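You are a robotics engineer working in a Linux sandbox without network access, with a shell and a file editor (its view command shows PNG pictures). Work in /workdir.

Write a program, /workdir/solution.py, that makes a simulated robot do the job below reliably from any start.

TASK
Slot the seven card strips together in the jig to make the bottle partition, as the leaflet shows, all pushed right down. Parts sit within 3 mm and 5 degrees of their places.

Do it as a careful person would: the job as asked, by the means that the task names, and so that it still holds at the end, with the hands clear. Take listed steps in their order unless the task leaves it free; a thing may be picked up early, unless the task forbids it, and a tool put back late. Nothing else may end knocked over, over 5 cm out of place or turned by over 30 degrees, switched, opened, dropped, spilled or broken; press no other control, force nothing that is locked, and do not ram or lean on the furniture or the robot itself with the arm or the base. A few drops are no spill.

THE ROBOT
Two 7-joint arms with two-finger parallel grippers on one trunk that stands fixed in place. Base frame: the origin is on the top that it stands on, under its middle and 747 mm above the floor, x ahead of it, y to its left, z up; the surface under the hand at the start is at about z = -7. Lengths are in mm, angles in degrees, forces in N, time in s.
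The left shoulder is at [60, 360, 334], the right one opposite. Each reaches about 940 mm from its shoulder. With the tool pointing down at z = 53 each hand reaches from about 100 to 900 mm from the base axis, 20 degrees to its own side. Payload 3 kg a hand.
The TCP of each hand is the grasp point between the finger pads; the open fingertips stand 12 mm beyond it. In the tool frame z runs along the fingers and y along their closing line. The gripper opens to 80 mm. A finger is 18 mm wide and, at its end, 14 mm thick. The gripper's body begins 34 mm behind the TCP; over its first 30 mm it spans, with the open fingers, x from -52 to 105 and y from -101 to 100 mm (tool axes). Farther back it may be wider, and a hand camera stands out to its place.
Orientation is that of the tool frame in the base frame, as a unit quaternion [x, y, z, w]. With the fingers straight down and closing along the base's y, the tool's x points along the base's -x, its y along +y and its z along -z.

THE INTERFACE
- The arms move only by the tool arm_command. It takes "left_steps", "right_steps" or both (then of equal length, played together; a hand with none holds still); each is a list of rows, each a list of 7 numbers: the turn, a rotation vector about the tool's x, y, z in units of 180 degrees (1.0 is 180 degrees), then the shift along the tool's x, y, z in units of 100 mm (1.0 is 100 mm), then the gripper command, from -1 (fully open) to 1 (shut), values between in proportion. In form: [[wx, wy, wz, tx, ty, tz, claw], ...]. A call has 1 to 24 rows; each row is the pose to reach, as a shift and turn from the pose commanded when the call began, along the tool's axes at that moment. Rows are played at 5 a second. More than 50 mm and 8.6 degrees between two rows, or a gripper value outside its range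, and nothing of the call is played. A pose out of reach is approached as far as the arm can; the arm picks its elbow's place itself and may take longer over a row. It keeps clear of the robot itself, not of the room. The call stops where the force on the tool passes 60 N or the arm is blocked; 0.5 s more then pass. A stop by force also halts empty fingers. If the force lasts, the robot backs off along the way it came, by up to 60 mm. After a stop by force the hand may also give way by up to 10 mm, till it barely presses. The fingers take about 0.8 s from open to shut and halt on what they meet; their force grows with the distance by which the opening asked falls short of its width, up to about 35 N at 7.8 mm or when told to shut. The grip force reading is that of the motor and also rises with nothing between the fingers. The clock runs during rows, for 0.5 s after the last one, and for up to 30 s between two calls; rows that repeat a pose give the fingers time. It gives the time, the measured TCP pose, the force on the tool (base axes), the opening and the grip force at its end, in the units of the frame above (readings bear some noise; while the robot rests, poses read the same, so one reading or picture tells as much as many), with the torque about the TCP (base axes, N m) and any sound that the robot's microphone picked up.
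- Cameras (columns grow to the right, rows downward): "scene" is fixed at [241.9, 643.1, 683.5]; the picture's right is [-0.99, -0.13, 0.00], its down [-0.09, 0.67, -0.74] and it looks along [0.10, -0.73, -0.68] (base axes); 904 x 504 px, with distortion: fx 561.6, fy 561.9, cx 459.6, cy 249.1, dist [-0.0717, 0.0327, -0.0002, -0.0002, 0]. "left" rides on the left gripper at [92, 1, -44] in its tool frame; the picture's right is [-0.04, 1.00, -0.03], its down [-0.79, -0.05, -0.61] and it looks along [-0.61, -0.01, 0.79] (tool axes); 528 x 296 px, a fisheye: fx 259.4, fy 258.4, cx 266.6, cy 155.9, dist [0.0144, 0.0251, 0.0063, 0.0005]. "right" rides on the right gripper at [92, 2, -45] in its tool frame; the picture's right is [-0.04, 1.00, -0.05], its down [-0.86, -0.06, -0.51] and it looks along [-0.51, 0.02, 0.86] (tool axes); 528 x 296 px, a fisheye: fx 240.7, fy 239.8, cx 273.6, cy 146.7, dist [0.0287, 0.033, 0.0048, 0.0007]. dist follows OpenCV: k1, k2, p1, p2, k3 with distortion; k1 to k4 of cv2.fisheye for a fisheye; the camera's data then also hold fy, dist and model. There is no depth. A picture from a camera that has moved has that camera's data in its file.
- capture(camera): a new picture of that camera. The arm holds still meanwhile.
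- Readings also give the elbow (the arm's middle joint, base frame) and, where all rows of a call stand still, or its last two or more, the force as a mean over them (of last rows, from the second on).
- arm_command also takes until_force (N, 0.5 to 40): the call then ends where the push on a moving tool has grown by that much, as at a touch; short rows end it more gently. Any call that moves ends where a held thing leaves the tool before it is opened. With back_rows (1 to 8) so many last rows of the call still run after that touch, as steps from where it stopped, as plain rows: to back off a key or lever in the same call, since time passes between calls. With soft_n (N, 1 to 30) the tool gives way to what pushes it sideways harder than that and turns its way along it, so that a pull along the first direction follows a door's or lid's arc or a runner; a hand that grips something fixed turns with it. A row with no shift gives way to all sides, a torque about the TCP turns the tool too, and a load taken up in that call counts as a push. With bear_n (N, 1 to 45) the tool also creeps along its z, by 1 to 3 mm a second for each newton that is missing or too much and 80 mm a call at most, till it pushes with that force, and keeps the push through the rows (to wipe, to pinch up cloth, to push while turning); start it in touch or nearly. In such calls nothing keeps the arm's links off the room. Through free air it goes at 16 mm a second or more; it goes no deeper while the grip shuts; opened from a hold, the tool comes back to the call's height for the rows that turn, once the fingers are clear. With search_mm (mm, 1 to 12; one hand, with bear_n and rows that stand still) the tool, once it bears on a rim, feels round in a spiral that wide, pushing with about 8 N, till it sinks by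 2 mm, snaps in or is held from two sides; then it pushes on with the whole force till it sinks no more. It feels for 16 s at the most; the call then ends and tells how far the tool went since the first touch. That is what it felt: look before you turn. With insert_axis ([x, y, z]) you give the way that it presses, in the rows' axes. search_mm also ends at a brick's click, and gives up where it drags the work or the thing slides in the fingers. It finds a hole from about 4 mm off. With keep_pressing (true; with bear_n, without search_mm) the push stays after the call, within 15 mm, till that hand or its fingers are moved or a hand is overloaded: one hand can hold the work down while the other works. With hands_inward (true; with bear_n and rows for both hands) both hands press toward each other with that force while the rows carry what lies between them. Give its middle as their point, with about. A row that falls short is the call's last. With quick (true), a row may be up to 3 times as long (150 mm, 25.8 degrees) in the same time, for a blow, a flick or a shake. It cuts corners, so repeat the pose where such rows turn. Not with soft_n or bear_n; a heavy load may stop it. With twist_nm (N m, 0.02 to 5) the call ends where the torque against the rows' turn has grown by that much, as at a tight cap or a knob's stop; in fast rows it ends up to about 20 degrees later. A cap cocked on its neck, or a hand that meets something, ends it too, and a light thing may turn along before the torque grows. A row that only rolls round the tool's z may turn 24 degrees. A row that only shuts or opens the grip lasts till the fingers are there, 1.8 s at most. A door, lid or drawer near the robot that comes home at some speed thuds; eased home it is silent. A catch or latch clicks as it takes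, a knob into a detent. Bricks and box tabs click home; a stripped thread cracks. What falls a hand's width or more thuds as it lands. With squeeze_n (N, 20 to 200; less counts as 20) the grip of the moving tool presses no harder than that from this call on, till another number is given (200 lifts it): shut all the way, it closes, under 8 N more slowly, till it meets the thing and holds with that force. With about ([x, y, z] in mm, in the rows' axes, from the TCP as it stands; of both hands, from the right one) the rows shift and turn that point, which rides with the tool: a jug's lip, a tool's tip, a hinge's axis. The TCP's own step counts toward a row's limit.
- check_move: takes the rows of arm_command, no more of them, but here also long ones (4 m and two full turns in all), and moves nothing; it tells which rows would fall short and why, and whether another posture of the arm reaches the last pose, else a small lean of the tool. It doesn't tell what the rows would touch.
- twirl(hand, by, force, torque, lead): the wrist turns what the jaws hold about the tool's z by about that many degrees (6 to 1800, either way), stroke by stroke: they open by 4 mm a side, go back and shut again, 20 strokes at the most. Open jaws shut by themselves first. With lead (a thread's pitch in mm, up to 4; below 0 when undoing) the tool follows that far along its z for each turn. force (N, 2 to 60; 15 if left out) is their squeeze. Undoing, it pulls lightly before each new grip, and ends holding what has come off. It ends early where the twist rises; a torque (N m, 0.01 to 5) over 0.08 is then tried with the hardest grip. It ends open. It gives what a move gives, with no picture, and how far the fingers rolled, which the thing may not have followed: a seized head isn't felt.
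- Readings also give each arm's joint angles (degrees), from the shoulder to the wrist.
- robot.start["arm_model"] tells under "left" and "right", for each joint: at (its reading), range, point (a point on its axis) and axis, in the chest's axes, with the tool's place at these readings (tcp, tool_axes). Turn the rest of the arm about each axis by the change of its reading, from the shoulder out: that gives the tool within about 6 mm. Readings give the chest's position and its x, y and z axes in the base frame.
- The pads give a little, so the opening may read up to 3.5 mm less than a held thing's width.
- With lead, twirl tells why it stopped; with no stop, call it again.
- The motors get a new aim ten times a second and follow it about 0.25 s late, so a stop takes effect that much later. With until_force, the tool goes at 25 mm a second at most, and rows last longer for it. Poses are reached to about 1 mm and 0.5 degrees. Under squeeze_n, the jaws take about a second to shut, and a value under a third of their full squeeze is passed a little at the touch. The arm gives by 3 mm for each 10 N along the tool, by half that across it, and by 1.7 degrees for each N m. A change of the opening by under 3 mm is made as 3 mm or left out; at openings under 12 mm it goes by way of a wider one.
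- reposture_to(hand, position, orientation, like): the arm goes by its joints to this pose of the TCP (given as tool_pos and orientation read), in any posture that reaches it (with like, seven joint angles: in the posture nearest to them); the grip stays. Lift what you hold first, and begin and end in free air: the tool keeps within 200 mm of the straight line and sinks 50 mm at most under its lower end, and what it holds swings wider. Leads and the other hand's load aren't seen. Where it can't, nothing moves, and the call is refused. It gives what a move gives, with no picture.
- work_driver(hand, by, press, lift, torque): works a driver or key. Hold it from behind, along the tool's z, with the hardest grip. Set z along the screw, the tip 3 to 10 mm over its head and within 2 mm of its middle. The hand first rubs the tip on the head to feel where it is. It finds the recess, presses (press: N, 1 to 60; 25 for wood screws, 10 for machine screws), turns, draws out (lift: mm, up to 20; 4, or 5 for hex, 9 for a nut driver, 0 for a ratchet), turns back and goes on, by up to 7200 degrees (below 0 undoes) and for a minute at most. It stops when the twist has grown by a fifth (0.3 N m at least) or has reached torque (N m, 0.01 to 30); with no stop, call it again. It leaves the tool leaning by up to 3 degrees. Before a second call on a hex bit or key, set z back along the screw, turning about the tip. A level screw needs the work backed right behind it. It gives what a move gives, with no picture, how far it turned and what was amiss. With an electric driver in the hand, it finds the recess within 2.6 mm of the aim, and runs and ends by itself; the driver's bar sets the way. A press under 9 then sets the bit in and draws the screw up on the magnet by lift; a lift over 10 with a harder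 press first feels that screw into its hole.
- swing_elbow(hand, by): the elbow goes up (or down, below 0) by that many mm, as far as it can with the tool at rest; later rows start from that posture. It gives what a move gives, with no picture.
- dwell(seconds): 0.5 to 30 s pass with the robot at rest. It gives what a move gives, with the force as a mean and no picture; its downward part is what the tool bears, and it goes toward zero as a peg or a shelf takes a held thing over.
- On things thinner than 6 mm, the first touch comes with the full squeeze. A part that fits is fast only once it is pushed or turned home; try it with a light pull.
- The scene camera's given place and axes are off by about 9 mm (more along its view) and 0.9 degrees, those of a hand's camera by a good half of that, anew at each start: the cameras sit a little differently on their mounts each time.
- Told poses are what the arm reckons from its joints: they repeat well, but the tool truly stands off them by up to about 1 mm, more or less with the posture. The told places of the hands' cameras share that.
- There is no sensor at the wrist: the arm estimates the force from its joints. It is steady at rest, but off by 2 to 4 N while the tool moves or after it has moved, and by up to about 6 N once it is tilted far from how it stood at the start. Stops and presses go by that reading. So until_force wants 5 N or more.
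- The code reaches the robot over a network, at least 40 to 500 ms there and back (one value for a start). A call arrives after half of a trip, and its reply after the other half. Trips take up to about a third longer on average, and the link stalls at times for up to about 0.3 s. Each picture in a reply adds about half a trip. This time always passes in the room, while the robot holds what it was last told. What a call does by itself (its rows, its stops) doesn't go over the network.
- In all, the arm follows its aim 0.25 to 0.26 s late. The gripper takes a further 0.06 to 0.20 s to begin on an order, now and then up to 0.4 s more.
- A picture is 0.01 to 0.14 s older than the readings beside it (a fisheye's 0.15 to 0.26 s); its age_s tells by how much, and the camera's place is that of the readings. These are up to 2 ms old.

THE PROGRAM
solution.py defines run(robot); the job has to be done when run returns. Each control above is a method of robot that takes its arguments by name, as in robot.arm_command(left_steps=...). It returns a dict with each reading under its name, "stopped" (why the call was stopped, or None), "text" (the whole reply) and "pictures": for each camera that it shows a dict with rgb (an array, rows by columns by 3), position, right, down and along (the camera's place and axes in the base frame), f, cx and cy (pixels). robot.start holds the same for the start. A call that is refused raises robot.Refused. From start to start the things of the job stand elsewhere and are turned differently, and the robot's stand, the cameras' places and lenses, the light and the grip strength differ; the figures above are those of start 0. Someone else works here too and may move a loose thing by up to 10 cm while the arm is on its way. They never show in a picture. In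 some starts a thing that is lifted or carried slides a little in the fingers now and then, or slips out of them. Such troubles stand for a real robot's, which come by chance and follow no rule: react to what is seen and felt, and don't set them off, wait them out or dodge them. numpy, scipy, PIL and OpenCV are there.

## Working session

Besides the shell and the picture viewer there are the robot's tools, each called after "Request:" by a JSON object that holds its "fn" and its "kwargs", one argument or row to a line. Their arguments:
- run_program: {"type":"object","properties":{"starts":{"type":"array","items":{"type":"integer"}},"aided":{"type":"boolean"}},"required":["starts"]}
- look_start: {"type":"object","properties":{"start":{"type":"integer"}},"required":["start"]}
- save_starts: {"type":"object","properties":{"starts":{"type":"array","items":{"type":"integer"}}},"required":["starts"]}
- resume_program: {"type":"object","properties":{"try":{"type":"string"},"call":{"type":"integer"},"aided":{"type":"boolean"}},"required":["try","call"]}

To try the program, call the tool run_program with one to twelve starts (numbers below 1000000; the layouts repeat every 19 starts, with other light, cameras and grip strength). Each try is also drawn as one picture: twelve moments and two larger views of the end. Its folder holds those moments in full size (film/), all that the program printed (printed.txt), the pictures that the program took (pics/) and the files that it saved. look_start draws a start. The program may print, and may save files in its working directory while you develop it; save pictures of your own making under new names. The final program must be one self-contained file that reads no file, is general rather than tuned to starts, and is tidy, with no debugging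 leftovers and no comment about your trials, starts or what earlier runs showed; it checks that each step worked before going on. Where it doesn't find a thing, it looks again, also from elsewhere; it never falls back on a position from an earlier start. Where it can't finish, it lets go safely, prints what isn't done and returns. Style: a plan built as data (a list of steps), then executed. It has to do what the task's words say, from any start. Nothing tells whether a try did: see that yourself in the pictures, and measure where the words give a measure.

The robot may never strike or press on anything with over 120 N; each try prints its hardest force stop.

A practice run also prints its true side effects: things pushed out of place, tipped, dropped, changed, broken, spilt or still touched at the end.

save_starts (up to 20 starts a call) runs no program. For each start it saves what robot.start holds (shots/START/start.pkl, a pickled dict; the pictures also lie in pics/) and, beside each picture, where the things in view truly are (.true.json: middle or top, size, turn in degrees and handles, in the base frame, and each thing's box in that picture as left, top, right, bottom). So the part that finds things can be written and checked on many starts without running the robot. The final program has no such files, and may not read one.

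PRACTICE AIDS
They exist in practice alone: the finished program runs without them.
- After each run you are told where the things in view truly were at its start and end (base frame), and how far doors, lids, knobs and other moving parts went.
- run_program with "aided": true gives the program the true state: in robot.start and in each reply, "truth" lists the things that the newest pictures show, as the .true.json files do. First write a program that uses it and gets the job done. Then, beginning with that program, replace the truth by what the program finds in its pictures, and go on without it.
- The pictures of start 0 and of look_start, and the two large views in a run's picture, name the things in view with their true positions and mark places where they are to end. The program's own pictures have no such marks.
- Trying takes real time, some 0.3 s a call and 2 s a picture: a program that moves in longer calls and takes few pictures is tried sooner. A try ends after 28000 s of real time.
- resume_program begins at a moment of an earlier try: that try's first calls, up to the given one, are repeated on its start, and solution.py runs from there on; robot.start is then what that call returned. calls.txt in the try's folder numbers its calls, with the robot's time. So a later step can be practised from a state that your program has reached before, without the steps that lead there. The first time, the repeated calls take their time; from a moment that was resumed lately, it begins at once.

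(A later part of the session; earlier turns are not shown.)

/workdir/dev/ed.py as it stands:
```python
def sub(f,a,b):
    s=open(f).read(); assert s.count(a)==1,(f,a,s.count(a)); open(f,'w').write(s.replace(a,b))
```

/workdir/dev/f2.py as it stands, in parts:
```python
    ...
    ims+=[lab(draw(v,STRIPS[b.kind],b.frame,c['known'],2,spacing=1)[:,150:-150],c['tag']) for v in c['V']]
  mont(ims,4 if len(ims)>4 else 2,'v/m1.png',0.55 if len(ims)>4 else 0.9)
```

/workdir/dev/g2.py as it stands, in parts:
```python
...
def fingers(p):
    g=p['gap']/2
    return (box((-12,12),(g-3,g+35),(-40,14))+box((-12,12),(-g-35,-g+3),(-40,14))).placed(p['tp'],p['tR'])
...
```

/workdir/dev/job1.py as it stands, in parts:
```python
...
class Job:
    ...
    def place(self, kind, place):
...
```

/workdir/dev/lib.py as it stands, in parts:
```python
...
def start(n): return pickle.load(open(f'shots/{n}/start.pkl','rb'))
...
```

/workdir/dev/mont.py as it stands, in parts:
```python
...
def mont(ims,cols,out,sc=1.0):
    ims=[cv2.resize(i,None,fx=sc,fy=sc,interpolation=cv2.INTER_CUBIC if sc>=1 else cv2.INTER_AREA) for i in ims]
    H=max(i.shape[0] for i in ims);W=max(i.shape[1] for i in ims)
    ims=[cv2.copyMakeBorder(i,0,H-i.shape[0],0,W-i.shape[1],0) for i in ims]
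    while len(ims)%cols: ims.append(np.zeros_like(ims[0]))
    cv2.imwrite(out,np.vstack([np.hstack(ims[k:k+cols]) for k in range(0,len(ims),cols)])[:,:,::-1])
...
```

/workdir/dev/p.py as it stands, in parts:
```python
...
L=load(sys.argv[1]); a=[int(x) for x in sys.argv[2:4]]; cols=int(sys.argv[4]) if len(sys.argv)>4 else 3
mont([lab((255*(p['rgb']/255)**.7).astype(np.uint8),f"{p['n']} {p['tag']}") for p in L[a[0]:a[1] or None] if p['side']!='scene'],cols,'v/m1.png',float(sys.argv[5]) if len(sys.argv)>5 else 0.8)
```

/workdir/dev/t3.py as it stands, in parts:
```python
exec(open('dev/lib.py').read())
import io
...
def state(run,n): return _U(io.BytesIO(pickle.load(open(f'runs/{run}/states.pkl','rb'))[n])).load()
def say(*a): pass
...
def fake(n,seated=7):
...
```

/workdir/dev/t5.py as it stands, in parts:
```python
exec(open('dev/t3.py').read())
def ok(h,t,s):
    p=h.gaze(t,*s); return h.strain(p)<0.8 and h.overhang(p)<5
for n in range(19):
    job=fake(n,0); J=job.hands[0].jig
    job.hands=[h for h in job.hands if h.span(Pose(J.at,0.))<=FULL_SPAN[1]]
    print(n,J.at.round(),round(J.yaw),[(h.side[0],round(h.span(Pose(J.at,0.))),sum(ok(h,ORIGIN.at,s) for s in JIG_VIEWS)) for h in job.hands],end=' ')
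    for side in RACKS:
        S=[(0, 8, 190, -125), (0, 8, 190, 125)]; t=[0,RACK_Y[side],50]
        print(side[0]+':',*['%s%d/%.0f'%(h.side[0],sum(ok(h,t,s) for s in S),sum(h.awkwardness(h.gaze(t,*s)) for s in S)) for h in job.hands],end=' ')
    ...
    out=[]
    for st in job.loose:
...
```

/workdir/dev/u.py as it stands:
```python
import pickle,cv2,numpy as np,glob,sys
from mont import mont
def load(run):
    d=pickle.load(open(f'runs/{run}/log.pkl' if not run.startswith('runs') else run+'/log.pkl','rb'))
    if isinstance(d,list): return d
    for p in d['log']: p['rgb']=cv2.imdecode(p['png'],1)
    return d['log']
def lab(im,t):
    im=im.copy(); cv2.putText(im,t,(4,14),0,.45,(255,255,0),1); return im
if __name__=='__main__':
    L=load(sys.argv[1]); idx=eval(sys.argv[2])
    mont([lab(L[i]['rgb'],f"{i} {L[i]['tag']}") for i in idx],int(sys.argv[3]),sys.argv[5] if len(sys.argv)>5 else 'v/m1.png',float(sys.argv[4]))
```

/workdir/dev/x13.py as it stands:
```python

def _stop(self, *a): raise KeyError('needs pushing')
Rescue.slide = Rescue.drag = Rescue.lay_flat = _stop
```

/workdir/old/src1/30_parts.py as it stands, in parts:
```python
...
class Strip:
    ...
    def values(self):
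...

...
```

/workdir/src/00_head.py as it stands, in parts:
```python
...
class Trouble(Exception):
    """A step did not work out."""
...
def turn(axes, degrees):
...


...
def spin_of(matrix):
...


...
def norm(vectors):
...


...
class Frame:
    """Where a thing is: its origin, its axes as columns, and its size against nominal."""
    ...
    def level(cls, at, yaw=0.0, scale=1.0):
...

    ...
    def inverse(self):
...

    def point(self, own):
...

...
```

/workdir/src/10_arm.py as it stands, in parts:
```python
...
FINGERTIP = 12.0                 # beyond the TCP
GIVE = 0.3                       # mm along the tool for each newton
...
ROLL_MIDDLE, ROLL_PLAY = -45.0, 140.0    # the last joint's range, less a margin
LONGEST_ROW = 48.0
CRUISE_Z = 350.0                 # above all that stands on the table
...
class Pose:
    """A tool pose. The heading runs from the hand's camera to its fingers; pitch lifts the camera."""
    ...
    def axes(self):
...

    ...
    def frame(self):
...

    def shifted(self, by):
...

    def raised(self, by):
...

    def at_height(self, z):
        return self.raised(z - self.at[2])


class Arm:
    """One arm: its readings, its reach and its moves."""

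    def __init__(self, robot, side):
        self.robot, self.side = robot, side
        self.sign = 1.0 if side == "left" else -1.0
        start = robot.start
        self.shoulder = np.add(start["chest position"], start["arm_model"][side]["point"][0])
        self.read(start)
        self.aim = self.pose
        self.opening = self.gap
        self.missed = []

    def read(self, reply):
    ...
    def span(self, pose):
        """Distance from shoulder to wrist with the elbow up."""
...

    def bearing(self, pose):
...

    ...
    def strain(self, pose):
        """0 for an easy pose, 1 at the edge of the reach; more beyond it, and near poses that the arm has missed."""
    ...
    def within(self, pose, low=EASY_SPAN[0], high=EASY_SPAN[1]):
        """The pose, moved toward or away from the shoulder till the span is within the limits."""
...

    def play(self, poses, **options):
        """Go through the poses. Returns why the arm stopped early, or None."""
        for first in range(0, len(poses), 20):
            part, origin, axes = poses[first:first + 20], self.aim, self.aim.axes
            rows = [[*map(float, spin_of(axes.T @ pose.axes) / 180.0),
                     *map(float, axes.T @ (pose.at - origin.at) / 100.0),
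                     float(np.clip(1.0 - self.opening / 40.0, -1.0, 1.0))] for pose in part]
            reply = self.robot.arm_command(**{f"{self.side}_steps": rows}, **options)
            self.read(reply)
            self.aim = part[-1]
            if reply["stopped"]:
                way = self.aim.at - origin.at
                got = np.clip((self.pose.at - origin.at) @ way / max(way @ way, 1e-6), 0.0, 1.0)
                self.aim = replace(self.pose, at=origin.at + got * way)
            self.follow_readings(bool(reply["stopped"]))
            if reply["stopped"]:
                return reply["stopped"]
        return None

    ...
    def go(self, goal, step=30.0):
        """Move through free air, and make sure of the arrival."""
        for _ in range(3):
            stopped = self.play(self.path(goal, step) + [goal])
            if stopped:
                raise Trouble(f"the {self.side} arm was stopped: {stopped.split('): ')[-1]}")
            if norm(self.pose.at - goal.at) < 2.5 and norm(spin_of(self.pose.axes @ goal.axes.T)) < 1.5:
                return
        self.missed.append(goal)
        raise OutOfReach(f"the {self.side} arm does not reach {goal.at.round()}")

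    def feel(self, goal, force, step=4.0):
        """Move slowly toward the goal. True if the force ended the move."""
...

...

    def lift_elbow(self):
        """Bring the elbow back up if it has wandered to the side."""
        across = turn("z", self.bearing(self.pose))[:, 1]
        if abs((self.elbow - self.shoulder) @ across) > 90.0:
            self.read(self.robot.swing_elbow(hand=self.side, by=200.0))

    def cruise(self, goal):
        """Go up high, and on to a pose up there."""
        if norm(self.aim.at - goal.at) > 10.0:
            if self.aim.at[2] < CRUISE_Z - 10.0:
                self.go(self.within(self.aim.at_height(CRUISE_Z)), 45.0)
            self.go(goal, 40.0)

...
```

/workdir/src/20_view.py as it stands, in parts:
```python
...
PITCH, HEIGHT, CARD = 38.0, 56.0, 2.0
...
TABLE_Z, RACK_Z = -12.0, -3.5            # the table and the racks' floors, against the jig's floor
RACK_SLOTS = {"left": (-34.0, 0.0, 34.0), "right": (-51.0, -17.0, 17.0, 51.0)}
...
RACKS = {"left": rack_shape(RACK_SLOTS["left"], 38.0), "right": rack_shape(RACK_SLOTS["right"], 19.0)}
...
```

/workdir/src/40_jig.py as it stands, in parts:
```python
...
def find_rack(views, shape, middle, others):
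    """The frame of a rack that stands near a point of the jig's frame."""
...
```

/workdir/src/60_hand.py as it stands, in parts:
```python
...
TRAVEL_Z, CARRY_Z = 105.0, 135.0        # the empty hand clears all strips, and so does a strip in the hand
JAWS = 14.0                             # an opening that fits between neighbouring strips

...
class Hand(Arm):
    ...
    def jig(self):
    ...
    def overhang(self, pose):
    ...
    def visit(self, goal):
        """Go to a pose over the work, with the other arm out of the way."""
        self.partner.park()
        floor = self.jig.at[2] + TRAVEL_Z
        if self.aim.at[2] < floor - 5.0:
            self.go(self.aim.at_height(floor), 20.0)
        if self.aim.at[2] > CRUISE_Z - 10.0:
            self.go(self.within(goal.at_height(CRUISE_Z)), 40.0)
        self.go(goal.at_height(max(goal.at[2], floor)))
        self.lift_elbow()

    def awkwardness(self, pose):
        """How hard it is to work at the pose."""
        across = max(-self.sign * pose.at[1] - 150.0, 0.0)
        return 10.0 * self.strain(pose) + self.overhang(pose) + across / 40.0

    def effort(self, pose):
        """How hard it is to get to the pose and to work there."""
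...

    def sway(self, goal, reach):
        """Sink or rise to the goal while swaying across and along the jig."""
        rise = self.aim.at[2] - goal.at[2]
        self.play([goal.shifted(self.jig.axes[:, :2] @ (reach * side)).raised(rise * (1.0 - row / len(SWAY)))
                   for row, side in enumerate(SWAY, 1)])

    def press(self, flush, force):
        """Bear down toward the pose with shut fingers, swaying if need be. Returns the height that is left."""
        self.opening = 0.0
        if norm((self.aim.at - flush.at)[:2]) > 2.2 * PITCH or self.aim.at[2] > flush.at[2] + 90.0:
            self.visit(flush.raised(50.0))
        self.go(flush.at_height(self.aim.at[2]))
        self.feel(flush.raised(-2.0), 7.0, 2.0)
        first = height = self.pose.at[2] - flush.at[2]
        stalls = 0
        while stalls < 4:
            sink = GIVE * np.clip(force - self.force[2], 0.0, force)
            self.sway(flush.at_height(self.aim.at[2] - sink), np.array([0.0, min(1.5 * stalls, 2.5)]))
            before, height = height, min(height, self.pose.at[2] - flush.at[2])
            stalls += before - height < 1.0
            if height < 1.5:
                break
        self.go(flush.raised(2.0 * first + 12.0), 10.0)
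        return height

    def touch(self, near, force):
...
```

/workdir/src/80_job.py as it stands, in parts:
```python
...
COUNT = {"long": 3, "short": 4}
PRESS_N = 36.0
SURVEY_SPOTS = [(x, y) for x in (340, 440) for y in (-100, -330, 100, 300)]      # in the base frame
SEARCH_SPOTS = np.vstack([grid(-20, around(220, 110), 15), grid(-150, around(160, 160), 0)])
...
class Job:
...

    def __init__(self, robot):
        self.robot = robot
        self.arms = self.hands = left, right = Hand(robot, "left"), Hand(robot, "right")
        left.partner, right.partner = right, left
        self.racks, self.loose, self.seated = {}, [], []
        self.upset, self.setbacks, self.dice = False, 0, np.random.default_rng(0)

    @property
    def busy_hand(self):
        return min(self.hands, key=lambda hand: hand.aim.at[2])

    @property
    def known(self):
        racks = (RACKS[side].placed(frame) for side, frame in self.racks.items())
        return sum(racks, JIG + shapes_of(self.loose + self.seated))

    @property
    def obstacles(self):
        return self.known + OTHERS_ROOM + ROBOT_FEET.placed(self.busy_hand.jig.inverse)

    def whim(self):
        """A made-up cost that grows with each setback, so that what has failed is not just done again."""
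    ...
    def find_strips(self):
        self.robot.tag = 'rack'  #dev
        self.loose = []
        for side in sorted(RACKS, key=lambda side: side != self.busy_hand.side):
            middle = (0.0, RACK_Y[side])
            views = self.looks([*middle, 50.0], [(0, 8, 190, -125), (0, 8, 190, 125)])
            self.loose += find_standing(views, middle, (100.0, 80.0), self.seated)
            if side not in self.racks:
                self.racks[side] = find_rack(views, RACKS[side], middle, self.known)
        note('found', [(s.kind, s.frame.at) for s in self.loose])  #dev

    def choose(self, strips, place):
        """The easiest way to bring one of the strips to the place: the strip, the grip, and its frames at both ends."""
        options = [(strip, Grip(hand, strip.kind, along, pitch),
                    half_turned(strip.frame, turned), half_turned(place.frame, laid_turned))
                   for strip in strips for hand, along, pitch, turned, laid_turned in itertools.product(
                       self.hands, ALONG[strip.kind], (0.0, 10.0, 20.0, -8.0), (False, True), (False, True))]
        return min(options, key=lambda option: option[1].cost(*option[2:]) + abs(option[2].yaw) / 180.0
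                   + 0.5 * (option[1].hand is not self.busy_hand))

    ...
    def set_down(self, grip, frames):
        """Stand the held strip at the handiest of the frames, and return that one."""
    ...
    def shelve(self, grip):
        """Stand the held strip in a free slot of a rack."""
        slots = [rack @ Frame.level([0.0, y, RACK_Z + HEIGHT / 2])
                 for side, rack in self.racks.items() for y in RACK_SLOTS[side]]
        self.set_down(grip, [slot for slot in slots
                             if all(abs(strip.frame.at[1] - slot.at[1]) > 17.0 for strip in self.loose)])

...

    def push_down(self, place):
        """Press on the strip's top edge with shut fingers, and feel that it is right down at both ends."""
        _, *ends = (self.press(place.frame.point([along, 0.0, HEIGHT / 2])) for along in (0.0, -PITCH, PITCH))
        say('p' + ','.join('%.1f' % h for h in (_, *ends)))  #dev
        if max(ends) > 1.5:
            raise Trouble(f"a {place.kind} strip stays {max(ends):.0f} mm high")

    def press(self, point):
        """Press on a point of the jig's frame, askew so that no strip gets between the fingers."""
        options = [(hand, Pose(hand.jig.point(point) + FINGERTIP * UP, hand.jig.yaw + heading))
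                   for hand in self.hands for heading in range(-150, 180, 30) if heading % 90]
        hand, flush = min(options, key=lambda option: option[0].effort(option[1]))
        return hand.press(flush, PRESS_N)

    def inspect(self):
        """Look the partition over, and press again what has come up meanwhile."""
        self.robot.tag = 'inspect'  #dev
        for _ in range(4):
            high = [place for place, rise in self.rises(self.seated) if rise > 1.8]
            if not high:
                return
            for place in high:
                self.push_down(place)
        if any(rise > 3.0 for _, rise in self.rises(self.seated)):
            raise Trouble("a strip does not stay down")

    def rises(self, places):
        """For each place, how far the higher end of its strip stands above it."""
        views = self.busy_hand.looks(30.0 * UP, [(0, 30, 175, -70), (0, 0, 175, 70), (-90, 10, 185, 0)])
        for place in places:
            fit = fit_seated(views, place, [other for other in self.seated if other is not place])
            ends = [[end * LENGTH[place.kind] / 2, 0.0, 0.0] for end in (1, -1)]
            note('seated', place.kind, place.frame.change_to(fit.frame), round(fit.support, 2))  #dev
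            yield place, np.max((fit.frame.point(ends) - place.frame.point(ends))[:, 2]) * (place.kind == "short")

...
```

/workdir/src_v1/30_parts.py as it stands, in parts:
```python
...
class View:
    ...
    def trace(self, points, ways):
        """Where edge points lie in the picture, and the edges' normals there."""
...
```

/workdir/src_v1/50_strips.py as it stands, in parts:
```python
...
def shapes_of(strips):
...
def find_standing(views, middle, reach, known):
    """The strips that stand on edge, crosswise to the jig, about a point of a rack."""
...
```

```bash
cd /workdir && grep -h '# plan' runs/061_start{120,122,128,130}/trace.txt | awk '{print}' | sed 's/\[[^]]*\]$//' | grep -v ' 1[0-9][0-9]\.\| 2[0-9][0-9]\.' | cut -c6-90; grep -n -A8 '# plan long.*left' runs/061_start130/trace.txt | head -12 | cut -c1-170; grep -n -A7 '# plan long.*-2[0-9][0-9].*left' runs/061_start120/trace.txt | head -30 | cut -c1-170
```

```text
plan long [   0.76 -159.41   24.58] left 0.0 0.0 0 -90 
plan long [   0.51 -227.8    24.11] left 0.0 0.0 180 -90 
plan long [   0.66 -227.77   24.71] left 0.0 0.0 180 -90 
plan long [   0.72 -227.63   24.29] left 0.0 0.0 180 -90 
plan long [   0.71 -227.77   24.29] left 0.0 0.0 180 -90 
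plan long [   0.48 -227.8    24.46] left 0.0 0.0 180 -90 
plan long [   0.51 -227.57   24.42] left 0.0 0.0 180 -90 
plan long [   0.69 -227.32   24.29] right 38.0 20.0 0 90 
plan short [   0.46 -193.71   24.43] right 19.0 20.0 0 0 
plan short [   0.65 -261.66   24.38] left -19.0 10.0 180 180 
plan short [   0.6  -261.76   24.49] left 19.0 0.0 0 180 
plan short [   0.54 -261.66   24.36] left 19.0 -8.0 0 0 
plan short [   0.64 -261.6    24.18] left -19.0 10.0 180 180 
plan short [   0.48 -261.78   24.16] left -19.0 10.0 180 180 
plan short [   0.53 -261.68   23.91] right 19.0 20.0 0 0 
plan long [   0.35 -198.07   24.27] left 0.0 0.0 0 -90 
plan short [   0.14 -164.09   24.44] left 19.0 0.0 0 0 
plan short [   0.37 -232.08   24.45] left 19.0 0.0 0 0 
plan short [   4.38 -163.83   24.37] left 19.0 0.0 -1 0 
plan short [  -0.03 -266.02   24.66] left 19.0 0.0 0 0 
plan long [   0.32 -196.71   23.98] left 0.0 0.0 0 -90 
plan long [   0.04 -264.7    24.43] left 0.0 0.0 180 -90 
plan long [   0.01 -264.85   24.37] left 0.0 0.0 180 -90 
plan long [   0.28 -264.86   24.61] left 0.0 0.0 -180 -90 
plan long [   0.31 -264.59   24.31] left 0.0 0.0 180 -90 
plan long [   0.21 -264.71   24.29] right 38.0 20.0 0 90 
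plan short [   0.29 -162.69   24.5 ] right 19.0 20.0 0 0 
plan short [   0.3  -230.89   24.45] right 19.0 20.0 0 0 
plan long [   0.24 -203.37   24.4 ] left 0.0 0.0 0 -90 
plan long [   0.33 -203.55   24.5 ] left 0.0 0.0 180 -90 
plan long [   0.12 -203.17   25.13] right 38.0 20.0 0 90 
plan short [  -0.06 -169.34   24.77] right 19.0 20.0 0 0 
plan short [   0.33 -237.53   24.54] left 19.0 0.0 0 0 
plan short [  -0.11 -236.94   24.84] right 19.0 20.0 0 0 
plan short [   0.37 -271.37   23.97] left 19.0 0.0 180 180 
plan short [   0.15 -271.44   24.25] left 19.0 0.0 180 180 
plan short [  -0.04 -271.52   24.1 ] left 19.0 0.0 180 180 
plan short [   0.32 -271.5    24.26] left 19.0 0.0 180 180 
plan short [   0.07 -271.07   24.88] right 19.0 20.0 0 0 
180:   # plan long [   0.24 -203.37   24.4 ] left 0.0 0.0 0 -90 [ 0.2  -0.25 -0.58  0.13 -0.05 -0.  ]
181-154 t290 arm l [14.5 -146.6 118.3] h0.0 p7.6 b0.1 F[1.6 -0.6 -1.5] g13.8   
182-155 t291 arm l [14.7 -146.4 118.5] h0.0 p7.7 b0.0 F[1.6 -0.5 -1.3] g13.8   
183-156 t292 arm l [14.7 -146.4 118.4] h0.0 p7.7 b0.0 F[1.7 -0.6 -1.3] g13.8   
184-   # CHECKPOINT 156 slot in the near long strip
185-157 t294 arm l [39.9 75.3 159.6] h-0.1 p22.9 b-0.3 F[2.4 -0.8 -1.3] g13.8   
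186-158 t295 arm l [39.8 75.1 159.5] h0.1 p22.9 b-0.1 F[2.5 -0.4 -1.4] g13.8   
187-159 capture left #28 rack
188-160 t299 arm l [39.2 325.5 159.6] h0.1 p22.9 b-0.3 F[2.9 -0.5 -2.9] g13.8   
--
213:   # plan long [   0.33 -203.55   24.5 ] left 0.0 0.0 180 -90 [ 0.43 -0.43 -0.52  0.02 -0.09 -0.01]
214-183 t340 arm l [24.3 -121.3 127.4] h-59.4 p12.5 b0.1 F[3.5 -1.5 -1.6] g13.8   
166:   # plan long [   0.51 -227.8    24.11] left 0.0 0.0 180 -90 [ 0.08 -0.35 -0.   -0.94  0.27 -0.05]
167-140 t229 arm l [13.0 -166.9 119.9] h-83.6 p13.0 b0.5 F[0.5 0.1 0.1] g14.0   
168-   # CHECKPOINT 140 slot in the near long strip
169-141 t232 arm l [24.1 83.7 159.1] h0.4 p28.9 b-0.1 F[-1.6 -0.9 -0.1] g14.0   
170-142 t234 swi l [24.0 84.0 158.7] h0.3 p29.2 b0.3 F[-0.6 1.1 0.1] g14.0 hand=left by=200.0  
171-143 t235 arm l [24.0 84.0 158.6] h0.3 p29.2 b0.3 F[-0.6 1.2 -0.1] g14.0   
172-144 capture left #29 rack
173-145 t237 arm l [24.3 334.6 158.5] h0.3 p29.2 b0.3 F[-1.1 -0.9 0.5] g14.0   
--
198:   # plan long [   0.66 -227.77   24.71] left 0.0 0.0 180 -90 [ 0.03 -0.19  0.38 -0.57  0.54 -0.23]
199-168 t274 arm l [19.4 -136.8 128.7] h-29.8 p20.7 b0.3 F[-0.2 1.3 0.0] g14.0   
200-   # CHECKPOINT 168 slot in the near long strip
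201-169 t276 arm l [26.4 84.4 156.8] h-0.3 p29.4 b-0.1 F[-1.0 -1.1 -0.1] g14.0   
202-170 t277 swi l [26.5 84.1 156.8] h-0.3 p29.4 b-0.1 F[-0.8 -1.3 -0.5] g14.0 hand=left by=200.0  
203-171 t278 arm l [26.3 84.1 156.7] h-0.3 p29.4 b-0.1 F[-0.9 -1.4 -0.5] g14.0   
204-172 capture left #35 rack
205-173 t281 arm l [25.9 334.3 156.4] h-0.5 p28.9 b-0.4 F[-0.2 -1.1 -0.5] g14.0   
--
240:   # plan long [   0.72 -227.63   24.29] left 0.0 0.0 180 -90 [ 0.2  -0.24 -0.03 -0.09  0.04 -0.01]
241-206 t333 arm r [67.3 -316.0 339.3] h0.3 p22.9 b0.1 F[0.3 -1.1 -0.3] g79.9   
242-207 t335 arm r [151.4 -439.6 339.7] h14.1 p-0.0 b-0.1 F[-1.0 -0.4 -0.5] g79.9   
243-208 t340 arm l [-42.7 47.7 340.7] h-124.7 p0.0 b-0.1 F[2.1 0.8 0.5] g14.0   
244-209 t342 arm l [-1.7 -216.2 341.5] h-179.9 p0.1 b0.1 F[-0.0 0.2 -0.5] g14.0   
245-210 t345 arm l [0.1 -219.8 173.7] h-179.9 p0.1 b0.1 F[-0.8 0.5 0.0] g14.0   
246-211 t346 arm l [0.1 -219.7 173.8] h-179.9 p0.1 b0.1 F[-0.9 0.6 0.0] g14.0   
247-212 t346 arm l [0.1 -219.7 173.9] h-179.9 p0.1 b0.1 F[-0.9 0.5 0.0] g14.0   
--
279:   # plan long [   0.71 -227.77   24.29] left 0.0 0.0 180 -90 [ 0.31 -0.21  0.   -0.54  0.34 -0.05]
280-241 t395 arm l [18.9 -137.5 128.8] h-31.4 p20.8 b-0.0 F[0.2 2.6 -0.4] g14.0   
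281-   # CHECKPOINT 241 slot in the near long strip
```

```bash
cd /workdir && grep -n -B3 -A14 'held thing' runs/061_start121/trace.txt | cut -c1-260 | grep -v capture | head -24; ls runs/061_start121/film | tail -3; grep -n 'seated' runs/061_start123/trace.txt | tail -36 | grep short | cut -c1-100;  grep -n 'seated short' runs/061_start129/trace.txt | head -4 | cut -c1-100
```

```text
356-278 t548 arm l [18.1 -221.3 40.4] h0.1 p-0.1 b-0.2 F[-0.6 -0.7 0.9] g2.0   
357-279 t550 arm l [18.3 -221.4 60.7] h0.3 p0.2 b0.1 F[-0.7 1.6 -0.6] g2.0   
358-280 t552 arm l [18.1 -221.5 131.0] h0.3 p0.2 b0.1 F[-0.6 0.5 -0.8] g2.0   
359:281 t554 arm l [18.0 -82.0 132.3] h0.1 p0.1 b-0.1 F[-0.6 0.3 0.1] g0.0  STOP  the held thing left the tool; the comma 
360-   # CHECKPOINT 281 slot in the outer left short strip
361-282 t557 arm l [40.7 74.9 163.1] h0.0 p22.0 b0.1 F[0.4 -1.1 -1.5] g0.0   
362-283 t558 arm l [40.8 74.6 163.0] h0.0 p22.0 b0.1 F[0.2 -1.0 -1.5] g0.0   
364-285 t561 arm l [40.3 325.0 162.9] h-0.0 p22.0 b-0.1 F[0.7 -0.6 -0.3] g0.0   
365-286 t562 arm l [40.4 324.6 162.9] h-0.0 p22.0 b0.0 F[0.5 -0.3 -0.5] g0.0   
367-288 t565 arm l [40.9 324.5 342.1] h-0.0 p21.9 b0.0 F[0.4 0.5 -1.3] g0.0   
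368-289 t568 arm l [-59.4 611.5 342.0] h8.3 p0.1 b0.1 F[-1.8 -0.6 0.7] g0.0   
369-290 t571 arm r [24.0 -74.8 339.8] h0.0 p30.5 b-0.1 F[0.6 0.9 -0.5] g14.0   
370-291 t574 arm r [25.3 -75.0 154.0] h-0.1 p30.5 b-0.0 F[-0.1 0.7 -0.1] g14.0   
371-292 t574 arm r [25.3 -75.0 154.2] h-0.1 p30.5 b-0.0 F[-0.1 0.8 -0.1] g14.0   
373-294 t578 arm r [24.6 -324.8 155.2] h-0.1 p30.5 b-0.0 F[1.5 1.1 0.1] g14.0   
09_690s.png
10_768s.png
11_844s.png
432:   # seated short [ 0.06  0.35  0.55 -0.15  0.12 -0.14] 0.58
433:   # seated short [ 0.04  0.37  0.14 -1.11 -0.17 -0.07] 0.63
573:   # seated short [ 0.35  0.58  2.03 -0.11  1.33  0.01] 0.53
574:   # seated short [ 0.43  0.56  1.07 -0.12 -0.1   0.  ] 0.49
575:   # seated short [ 0.45  0.24  2.45 -0.62  1.6  -0.01] 0.6
576:   # seated short [ 0.38  0.48  0.23 -0.88  0.53 -0.25] 0.59
615:   # seated short [-0.31 -0.06  1.06 -0.47  0.11  0.02] 0.53
616:   # seated short [-0.35  0.15  2.25  0.12 -1.07 -0.05] 0.51
617:   # seated short [ 0.02 -0.01  0.83 -1.55  0.58  0.14] 0.58
618:   # seated short [ 0.47  0.07  0.43 -0.68 -0.08 -0.26] 0.58
645:   # seated short [ 0.1   0.45  0.91 -0.15  0.63 -0.02] 0.59
646:   # seated short [ 0.51  0.51  0.3  -1.19 -0.07 -0.02] 0.55
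647:   # seated short [ 0.15  0.03  1.59 -0.91  0.8   0.06] 0.59
648:   # seated short [ 0.41  0.24 -0.02 -0.5  -0.02 -0.17] 0.59
675:   # seated short [ 0.04  0.48  0.86 -0.25  0.23 -0.  ] 0.55
676:   # seated short [ 0.37  0.25  0.27 -0.73  0.14  0.06] 0.59
677:   # seated short [ 0.08  0.39  0.8  -1.51  0.63  0.15] 0.62
678:   # seated short [ 0.2   0.19  0.02 -0.47 -0.07 -0.17] 0.61
344:   # seated short [-0.1  -0.23  1.58  0.03 -0.63  0.34] 0.85
345:   # seated short [ 0.33 -0.19  0.64 -0.05 -0.04 -0.01] 0.88
372:   # seated short [ 0.25 -0.37  0.35  0.13 -0.13  0.2 ] 0.86
373:   # seated short [ 0.1  -0.39  0.54 -0.09 -0.16  0.01] 0.86
```

```bash
cd /workdir && grep '# found' runs/061_start121/trace.txt | sed -n 2p | sed 's/array//g' | cut -c1-250; cat > /tmp/t.py <<'EOF'
exec(open('dev/lib.py').read())
for run,ns in (('061_start130',(150,160)),('061_start122',(300,330)),('061_start120',(135,140))):
  for p in load(run):
    if ns[0]<=p['n']<=ns[1]: r=p['read']; print(run,p['n'],r['right_elbow'],r['right_joint angles'],r['left_elbow'],r['left_joint angles'])
L=[p for p in load('061_start121') if 290<p['n']<305]
print([(p['n'],p['tag']) for p in L])
mont([lab((255*(p['rgb']/255)**.7).astype(np.uint8),f"{p['n']} {p['tag']}") for p in L[:2]],2,'v/m1.png',1.5)
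# elbow vs span
job=fake(5)
for p in load('061_start119')[::3]:
    r=p['read']; h=job.hands[1]; h.read(r); across = turn("z", h.bearing(h.pose))[:, 1]
    print(round(h.span(h.pose)),round((h.elbow-h.shoulder)@across),round(h.joints[3]),end=' | ')
print(start(0)['arm_model']['right']['range'])
EOF
python3 /tmp/t.py
```

```text
   # found [('short', ([   0.19, -263.7 ,   24.62])), ('short', ([  39.13, -128.81,   24.22]))]
061_start130 153 [-50.0, -319.0, 639.1] [-28.1, -35.3, -10.6, 148.9, -6.8, 66.0, -34.0] [106.9, 126.0, 557.0] [-90.5, -34.1, 146.9, 103.0, 35.9, 65.6, 30.3]
061_start130 159 [-50.0, -319.0, 639.1] [-28.1, -35.3, -10.6, 149.0, -6.8, 66.0, -34.0] [109.8, 205.9, 618.1] [-86.0, -17.7, 133.2, 126.0, 30.1, 64.4, 19.5]
061_start122 302 [-23.1, -288.0, 642.0] [-40.3, -34.3, 0.4, 148.9, 0.1, 65.5, -40.2] [240.0, 245.0, 580.8] [19.1, 28.2, 36.7, 116.9, 3.2, 58.5, 45.5]
061_start120 136 [-53.0, -323.9, 637.9] [-26.2, -35.4, -12.5, 149.0, -7.8, 66.0, -33.0] [205.1, 99.8, 469.0] [55.1, 51.9, 21.3, 70.2, 4.1, 74.5, 54.6]
061_start120 139 [-53.0, -323.9, 637.9] [-26.2, -35.4, -12.5, 149.0, -7.8, 66.0, -33.0] [218.9, 141.0, 517.0] [47.6, 42.1, 21.2, 87.1, 5.6, 69.0, 48.3]
[(293, 'rack'), (296, 'rack'), (299, 'strip'), (302, 'strip')]Traceback (most recent call last):
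  File "/tmp/t.py", line 9, in <module>
    job=fake(5)
        ^^^^
NameError: name 'fake' is not defined
```

View /workdir/v/m1.png

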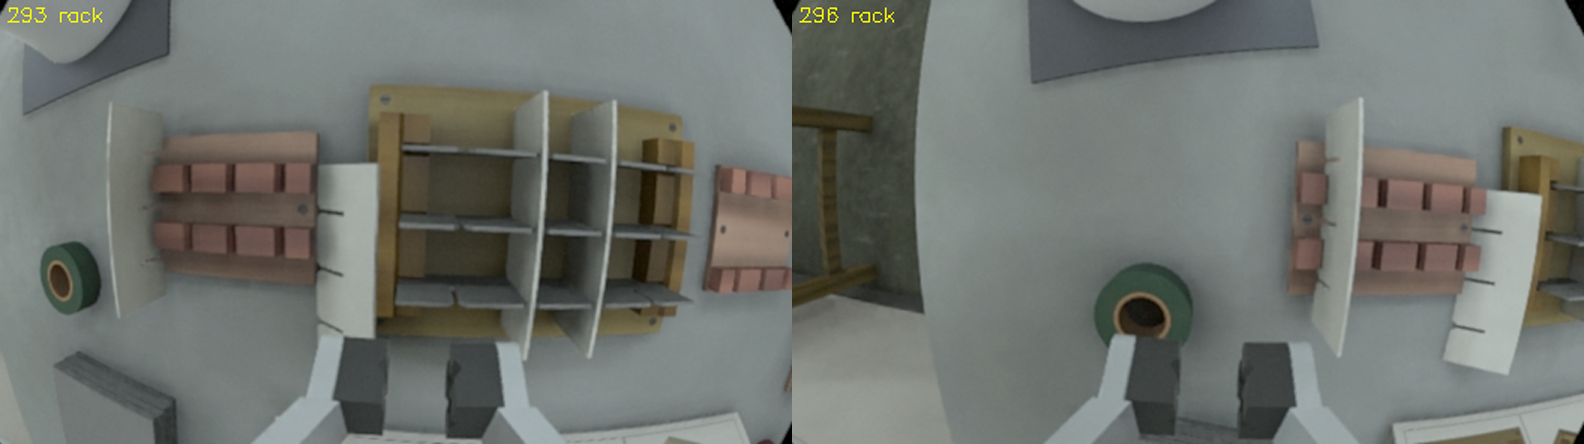

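```bash
cd /workdir && cat > /tmp/t.py <<'EOF'
exec(open('dev/t3.py').read())
job=fake(5)
for p in load('061_start119')[::2]:
    r=p['read']; h=job.hands[1]; h.read(r); across = turn("z", h.bearing(h.pose))[:, 1]
    print(round(h.span(h.pose)),round((h.elbow-h.shoulder)@across),round(h.joints[3]),end=' | ')
print(np.round(start(0)['arm_model']['right']['range']).tolist(),np.round(start(0)['arm_model']['left']['range']).tolist())
for run in sorted(glob.glob('runs/061_*')):
    L=pickle.load(open(run+'/log.pkl','rb'))['log']
    print(run[-3:],*[(s[0],round(max(abs(p['read'][s+'_joint angles'][2]) for p in L)),sum(abs(p['read'][s+'_joint angles'][2])>60 for p in L),len(L)) for s in ('left','right')],open(run+'/trace.txt').read().count(' swi '))
for p in pickle.load(open('runs/061_start130/log.pkl','rb'))['log']:
    if p['side']=='left' and p['n']<160: print(p['n'],np.round(p['read']['left_tool_pos']).astype(int).tolist(),np.round(p['read']['left_joint angles']).astype(int).tolist(),np.round(p['read']['left_elbow']).astype(int).tolist())
EOF
python3 /tmp/t.py; grep ' swi ' runs/061_start130/trace.txt | cut -c1-40 | head -3
```

```text
442 59 130 | 245 3 168 | 244 -14 163 | 372 -6 145 | 313 10 156 | 376 -4 144 | 398 -19 140 | 380 -25 144 | 360 -12 147 | 352 -7 149 | 246 40 168 | 245 25 165 | 518 -26 114 | 494 124 120 | 411 -3 137 | 365 -2 146 | [[-164.0, 164.0], [-99.0, 99.0], [-164.0, 164.0], [6.0, 174.0], [-164.0, 164.0], [-33.0, 179.0], [-209.0, 119.0]] [[-164.0, 164.0], [-99.0, 99.0], [-164.0, 164.0], [6.0, 174.0], [-164.0, 164.0], [-33.0, 179.0], [-209.0, 119.0]]
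119 ('l', 39, 0, 32) ('r', 127, 2, 32) 5
120 ('l', 163, 16, 112) ('r', 55, 0, 112) 25
121 ('l', 42, 0, 88) ('r', 38, 0, 88) 2
122 ('l', 41, 0, 51) ('r', 55, 0, 51) 0
123 ('l', 50, 0, 68) ('r', 162, 4, 68) 8
124 ('l', 49, 0, 45) ('r', 42, 0, 45) 1
125 ('l', 55, 0, 66) ('r', 40, 0, 66) 4
126 ('l', 44, 0, 46) ('r', 43, 0, 46) 2
127 ('l', 160, 7, 57) ('r', 44, 0, 57) 9
128 ('l', 152, 5, 78) ('r', 57, 0, 78) 15
129 ('l', 47, 0, 61) ('r', 46, 0, 61) 1
130 ('l', 161, 87, 87) ('r', 63, 2, 87) 21
12 [329, -94, 188] [-84, -22, 136, 117, 33, 69, 25] [100, 182, 605]
15 [294, -75, 148] [-73, -12, 136, 138, 15, 35, -2] [78, 223, 630]
22 [298, -105, 150] [-76, -17, 141, 131, 0, 38, -77] [73, 199, 618]
25 [311, -67, 135] [-79, -13, 140, 141, 30, 26, -62] [86, 219, 627]
28 [346, 36, 144] [-72, -15, 117, 138, 30, 55, 14] [93, 224, 629]
32 [272, -84, 135] [-82, -11, 148, 142, -1, 25, 59] [85, 225, 630]
36 [308, -220, 145] [-100, -35, 161, 98, 29, 64, 38] [131, 125, 549]
39 [309, -78, 150] [-76, -15, 134, 135, 42, 42, 62] [84, 212, 624]
83 [349, -27, 169] [-84, -18, 131, 126, 31, 64, 19] [106, 204, 617]
86 [385, 220, 169] [-96, 10, 116, 148, -4, 58, 17] [132, 388, 651]
149 [278, -331, 147] [-87, -58, 140, 67, 49, 81, 41] [99, 57, 451]
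153 [323, -186, 147] [-90, -34, 147, 103, 36, 66, 30] [107, 126, 557]
159 [349, -27, 169] [-86, -18, 133, 126, 30, 64, 20] [110, 206, 618]
10 t26 swi l [29.7 7.9 182.4] h0.1 p22.9
30 t59 swi l [-28.6 7.7 125.4] h0.1 p-7.
34 t64 swi l [27.1 -122.5 135.3] h-0.2 p
```

```bash
cd /workdir && cat > /tmp/t.py <<'EOF'
exec(open('dev/t3.py').read())
for run in sorted(glob.glob('runs/061_*')):
    S=pickle.load(open(run+'/states.pkl','rb')); job=state(run[5:],sorted(S)[2]); s=job.hands[0].jig.scale
    print(run[-3:],job.hands[0].jig.at.round(),round(job.hands[0].jig.yaw),[round(h.jig.scale,3) for h in job.hands],*[(f.at[:2]*s).round(1) for f in job.racks.values()],np.round([min((abs(r.inverse.point(q.frame.at)[1]-y) for k,r in job.racks.items() for y in RACK_SLOTS[k])) for q in job.loose],1))
EOF
python3 /tmp/t.py | sed 's/np.float64//g'
```

```text
119 [ 356. -393.    4.] 13 [(0.995)] [   0.1 -205. ] [ -0.7 200.2] [0.5 0.3 0.6 0.  0.2 0.3 0.4]
120 [ 298. -129.   10.] -14 [(0.974), (0.974)] [  -0.3 -205. ] [ -0.1 199.9] [0.3 0.  0.2 0.3 0.1 0.9 1. ]
121 [306. -22.   8.] -8 [(0.964), (0.963)] [  -0.1 -205.3] [  0.3 199.7] [0.3 0.2 0.4 0.3 0.3 0.1 0.4]
122 [306. -32.  11.] -8 [(0.953), (0.954)] [   0.1 -204.5] [ -0.2 200.1] [0.2 0.5 0.4 0.4 0.  0.  0. ]
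123 [317. 115.   9.] 12 [(0.976), (0.976)] [  -0.4 -205.1] [ -0. 200.] [0.  1.1 0.3 0.  0.2 0.1 0. ]
124 [280.  24.   5.] -10 [(0.996), (0.997)] [  -0.4 -204.8] [ -0.2 200. ] [0.2 0.2 0.2 0.2 0.  0.1 0.1]
125 [305.  59.   2.] 5 [(0.978), (0.978)] [  -0.2 -205.2] [ -0.5 200. ] [0.2 0.  0.2 0.4 0.  0.  0.2]
126 [307.   1.  11.] 0 [(0.998), (0.998)] [  -0.4 -205.3] [ -0.  200.5] [0.5 0.7 0.3 0.2 0.  0.1 0.2]
127 [282.  38.   6.] -7 [(0.934), (0.935)] [   0.1 -205.1] [ -0.2 200.2] [0.2 0.1 1.4 1.  0.1 0.1 0.2]
128 [ 291. -110.   10.] -8 [(0.959), (0.959)] [  -0.3 -205.3] [ -0.  200.2] [0.3 0.1 0.1 0.3 0.1 0.1 0.1]
129 [331.  -7.   4.] -1 [(0.979), (0.978)] [   0.  -205.3] [  0.2 200. ] [0.1 0.1 1.  0.2 0.1 0.1 0.4]
130 [299. -95.  10.] -8 [(0.929), (0.931)] [  -0.6 -204.8] [ -0.1 200.1] [0.3 0.2 0.5 0.5 0.  0.1 0. ]
```

```bash
cd /workdir && cat > /tmp/e.py <<'EOF'
exec(open('dev/ed.py').read())
sub('src/10_arm.py','''        """Go through the poses. Returns why the arm stopped early, or None."""''','''        """Go through the poses, as far as the arm keeps up. Returns why it was stopped, or None."""''')
sub('src/10_arm.py','''            if reply["stopped"]:
                return reply["stopped"]
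        return None
''','''            if reply["stopped"] or not self.aim.is_near(part[-1]):
                return reply["stopped"]
        return None
''')
sub('src/10_arm.py','''    def at_height(self, z):
        return self.raised(z - self.at[2])
''','''    def at_height(self, z):
        return self.raised(z - self.at[2])

    def is_near(self, other):
        return norm(self.at - other.at) < 2.5 and norm(spin_of(self.axes @ other.axes.T)) < 1.5
''')
sub('src/10_arm.py','''            if norm(self.pose.at - goal.at) < 2.5 and norm(spin_of(self.pose.axes @ goal.axes.T)) < 1.5:
''','''            if self.pose.is_near(goal):
''')
sub('src/10_arm.py','LONGEST_ROW = 48.0','LONGEST_ROW = 46.0')
sub('src/10_arm.py','''    def lift_elbow(self):
        """Bring the elbow back up if it has wandered to the side."""
        across = turn("z", self.bearing(self.pose))[:, 1]
        if abs((self.elbow - self.shoulder) @ across) > 90.0:
            self.read(self.robot.swing_elbow(hand=self.side, by=200.0))
''','''    def mend_posture(self):
        """Bring the elbow back up if it has wandered to the side, and undo a twist of the upper arm."""
        across = turn("z", self.bearing(self.pose))[:, 1]
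        if abs((self.elbow - self.shoulder) @ across) > 90.0:
            self.read(self.robot.swing_elbow(hand=self.side, by=200.0))
        if abs(self.joints[2]) > 90.0 and not self.holds:
            here = self.aim
            self.rise()
            swing, lean, twist, *others = self.joints
            self.read(self.robot.reposture_to(
                hand=self.side, position=self.pose.at.tolist(), like=[swing + twist, -lean, 0.0, *others],
                orientation=Rotation.from_matrix(self.pose.axes).as_quat().tolist()))
            self.aim = self.pose
            self.go(here, 40.0)

    def rise(self):
        if self.aim.at[2] < CRUISE_Z - 10.0:
            self.go(self.within(self.aim.at_height(CRUISE_Z)), 45.0)
''')
sub('src/10_arm.py','''            if self.aim.at[2] < CRUISE_Z - 10.0:
                self.go(self.within(self.aim.at_height(CRUISE_Z)), 45.0)
            self.go(goal, 40.0)''','''            self.rise()
            self.go(goal, 40.0)''')
sub('src/60_hand.py','self.lift_elbow()','self.mend_posture()')
sub('src/60_hand.py','''        return 10.0 * self.strain(pose) + self.overhang(pose) + across / 40.0
''','''        crowding = max(260.0 - norm((pose.at - self.partner.shoulder)[:2]), 0.0)
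        return 10.0 * self.strain(pose) + self.overhang(pose) + across / 25.0 + crowding / 5.0
''')
sub('src/60_hand.py','''    def press(self, flush, force):
        """Bear down toward the pose with shut fingers, swaying if need be. Returns the height that is left."""''','''    def press(self, flush):
        """Push down to the pose with shut fingers, as hard as it takes. Returns the heights before and after."""''')
sub('src/60_hand.py','''        self.feel(flush.raised(-2.0), 7.0, 2.0)
        first = height = self.pose.at[2] - flush.at[2]
        stalls = 0
        while stalls < 4:
            sink = GIVE * np.clip(force - self.force[2], 0.0, force)
            self.sway(flush.at_height(self.aim.at[2] - sink), np.array([0.0, min(1.5 * stalls, 2.5)]))
            before, height = height, min(height, self.pose.at[2] - flush.at[2])
            stalls += before - height < 1.0
            if height < 1.5:
                break
        self.go(flush.raised(2.0 * first + 12.0), 10.0)
        return height
''','''        self.feel(flush.raised(-4.0), 8.0, 2.0)
        first = height = self.pose.at[2] - flush.at[2]
        stalls = 0
        while stalls < len(PRESSING) and height > FLUSH:
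            force, sway = PRESSING[stalls]
            sink = GIVE * np.clip(force - self.force[2], 0.0, force)
            self.sway(flush.at_height(self.aim.at[2] - sink), np.array([0.0, sway]))
            before, height = height, min(height, self.pose.at[2] - flush.at[2])
            stalls += before - height < 1.0
        self.go(flush.raised(2.0 * max(first, 0.0) + 12.0), 10.0)
        return first, height
''')
sub('src/60_hand.py','''JAWS = 14.0 ''','''FLUSH = 1.3                             # a strip that feels no higher than this is right down
PRESSING = [(18.0, 0.0), (26.0, 1.5), (32.0, 2.5), (36.0, 2.5)]      # force and sway, while a strip gets no further
JAWS = 14.0 ''')
sub('src/60_hand.py','''    def sway(self, goal, reach):''','''    def tips_at(self, point, heading, pitch):
        """The pose that has the fingertips' lowest edge at a point of the jig's frame."""
        pose = Pose(self.jig.point(point), self.jig.yaw + heading, pitch)
        return pose.shifted(-pose.axes @ [-8.0 * np.sign(pitch), 0.0, FINGERTIP])

    def sway(self, goal, reach):''')
s=open('src/80_job.py').read()
a=s.index('    def push_down'); b=s.index('    def rises')
s=s[:a]+'''    def push_down(self, place):
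        """Press on the strip's top edge, and feel that it is right down at both ends. True if it gave way."""
        befores, afters = np.transpose([self.press(place.frame.point([along, 0.0, HEIGHT / 2]))
                                        for along in (0.0, -PITCH, PITCH)])
        say('p' + ','.join('%.1f' % b + ('>%.1f' % a) * int(a != b) for b, a in zip(befores, afters)))  #dev
        if max(afters[1:]) > 2.0:
            raise Trouble(f"a {place.kind} strip stays {max(afters[1:]):.0f} mm high")
        return max(befores - afters) > 1.0

    def press(self, point):
        """Press on a point of the jig's frame, askew so that no strip gets between the fingers."""
        options = [(hand, hand.tips_at(point, heading, pitch)) for hand, heading, pitch in itertools.product(
            self.hands, range(-150, 180, 30), (0.0, 12.0, 24.0)) if heading % 90]
        hand, flush = min(options, key=lambda option: option[0].effort(option[1]) + option[1].pitch / 12.0)
        return hand.press(flush)

    def inspect(self):
        """Look the partition over, and press again what seems to have come up meanwhile."""
        self.robot.tag = 'inspect'  #dev
        high = [place for place, rise in self.rises(self.seated) if rise > 1.8]
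        if any([self.push_down(place) for place in high]):
            raise Trouble("a strip had come up again")

'''+s[b:]
open('src/80_job.py','w').write(s)
sub('src/80_job.py','PRESS_N = 36.0\n','')
sub('src/80_job.py','(0.0, 10.0, 20.0, -8.0)','(0.0, 10.0, 17.0, 24.0, -8.0)')
sub('src/80_job.py','''            self.loose += find_standing(views, middle, (100.0, 80.0), self.seated)
            if side not in self.racks:
                self.racks[side] = find_rack(views, RACKS[side], middle, self.known)
''','''            strips = find_standing(views, middle, (100.0, 80.0), self.seated)
            if side not in self.racks:
                self.racks[side] = find_rack(views, RACKS[side], middle, self.known + shapes_of(strips))
            self.loose += [strip for strip in strips
                           if any(abs(strip.frame.at[1] - slot.at[1]) < 6.0 for slot in self.slots)]
''')
sub('src/80_job.py','''        slots = [rack @ Frame.level([0.0, y, RACK_Z + HEIGHT / 2])
                 for side, rack in self.racks.items() for y in RACK_SLOTS[side]]
        self.set_down(grip, [slot for slot in slots
''','''        self.set_down(grip, [slot for slot in self.slots
''')
sub('src/80_job.py','''    @property
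    def known(self):''','''    @property
    def slots(self):
        return [rack @ Frame.level([0.0, y, RACK_Z + HEIGHT / 2])
                for side, rack in self.racks.items() for y in RACK_SLOTS[side]]

    @property
    def known(self):''')
EOF
python3 /tmp/e.py; python3 dev/t5.py | sed 's/.*|//' | tr '\n' ';'; python3 dev/build.py dev/x13.py
```

```text
 L3p0 L3p10 L3p10 R7p24 L3p0 L2p0 R2p0; L4p10 L4p17 L4p17 R3p10 L3p0 L2p0 L2p0;guess 2; L3p0 L3p0 L3p10 R2p0 L3p0 L2p0 L2p0; L3p0 L3p10 L3p10 R2p0 L2p0 L2p0 L2p0; L2p0 L2p0 L2p0 R3p10 R3p10 R3p10 R3p0; R7p24 R7p24 R7p24 R6p24 R7p24 R7p24 R7p24;guess 6; L3p0 L3p0 L3p0 R18p24 R13p24 R12p24 R9p24; R2p0 R3p0 L3p0 R6p24 R6p24 R4p17 L3p0; R2p0 R3p0 L2p0 R7p24 R6p24 R5p24 R4p17; L7p24 L7p24 L8p24 R3p0 R3p0 R2p0 R2p0; R3p0 L4p10 L4p10 R10p24 L6p0 L3p0 L2p0;guess 11; L4p10 L4p17 L4p17 R3p10 R3p0 R2p0 R2p0; R3p0 R4p0 L4p17 R4p17 R4p10 R3p10 R2p0; L4p10 L4p17 L4p17 L7p0 L3p0 L2p0 L2p0; L2p0 L2p0 L2p0 R11p24 R10p24 R8p24 R7p24; R2p0 R3p0 L3p10 R3p10 R3p10 R3p0 R2p0; L2p0 L2p0 L2p0 R9p24 R8p24 R7p24 R6p24;guess 17; L2p0 L2p0 L2p0 R3p10 R3p10 R3p0 R3p0; L4p10 L4p10 L4p10 L13p0 L7p0 L3p0 L2p0;
```

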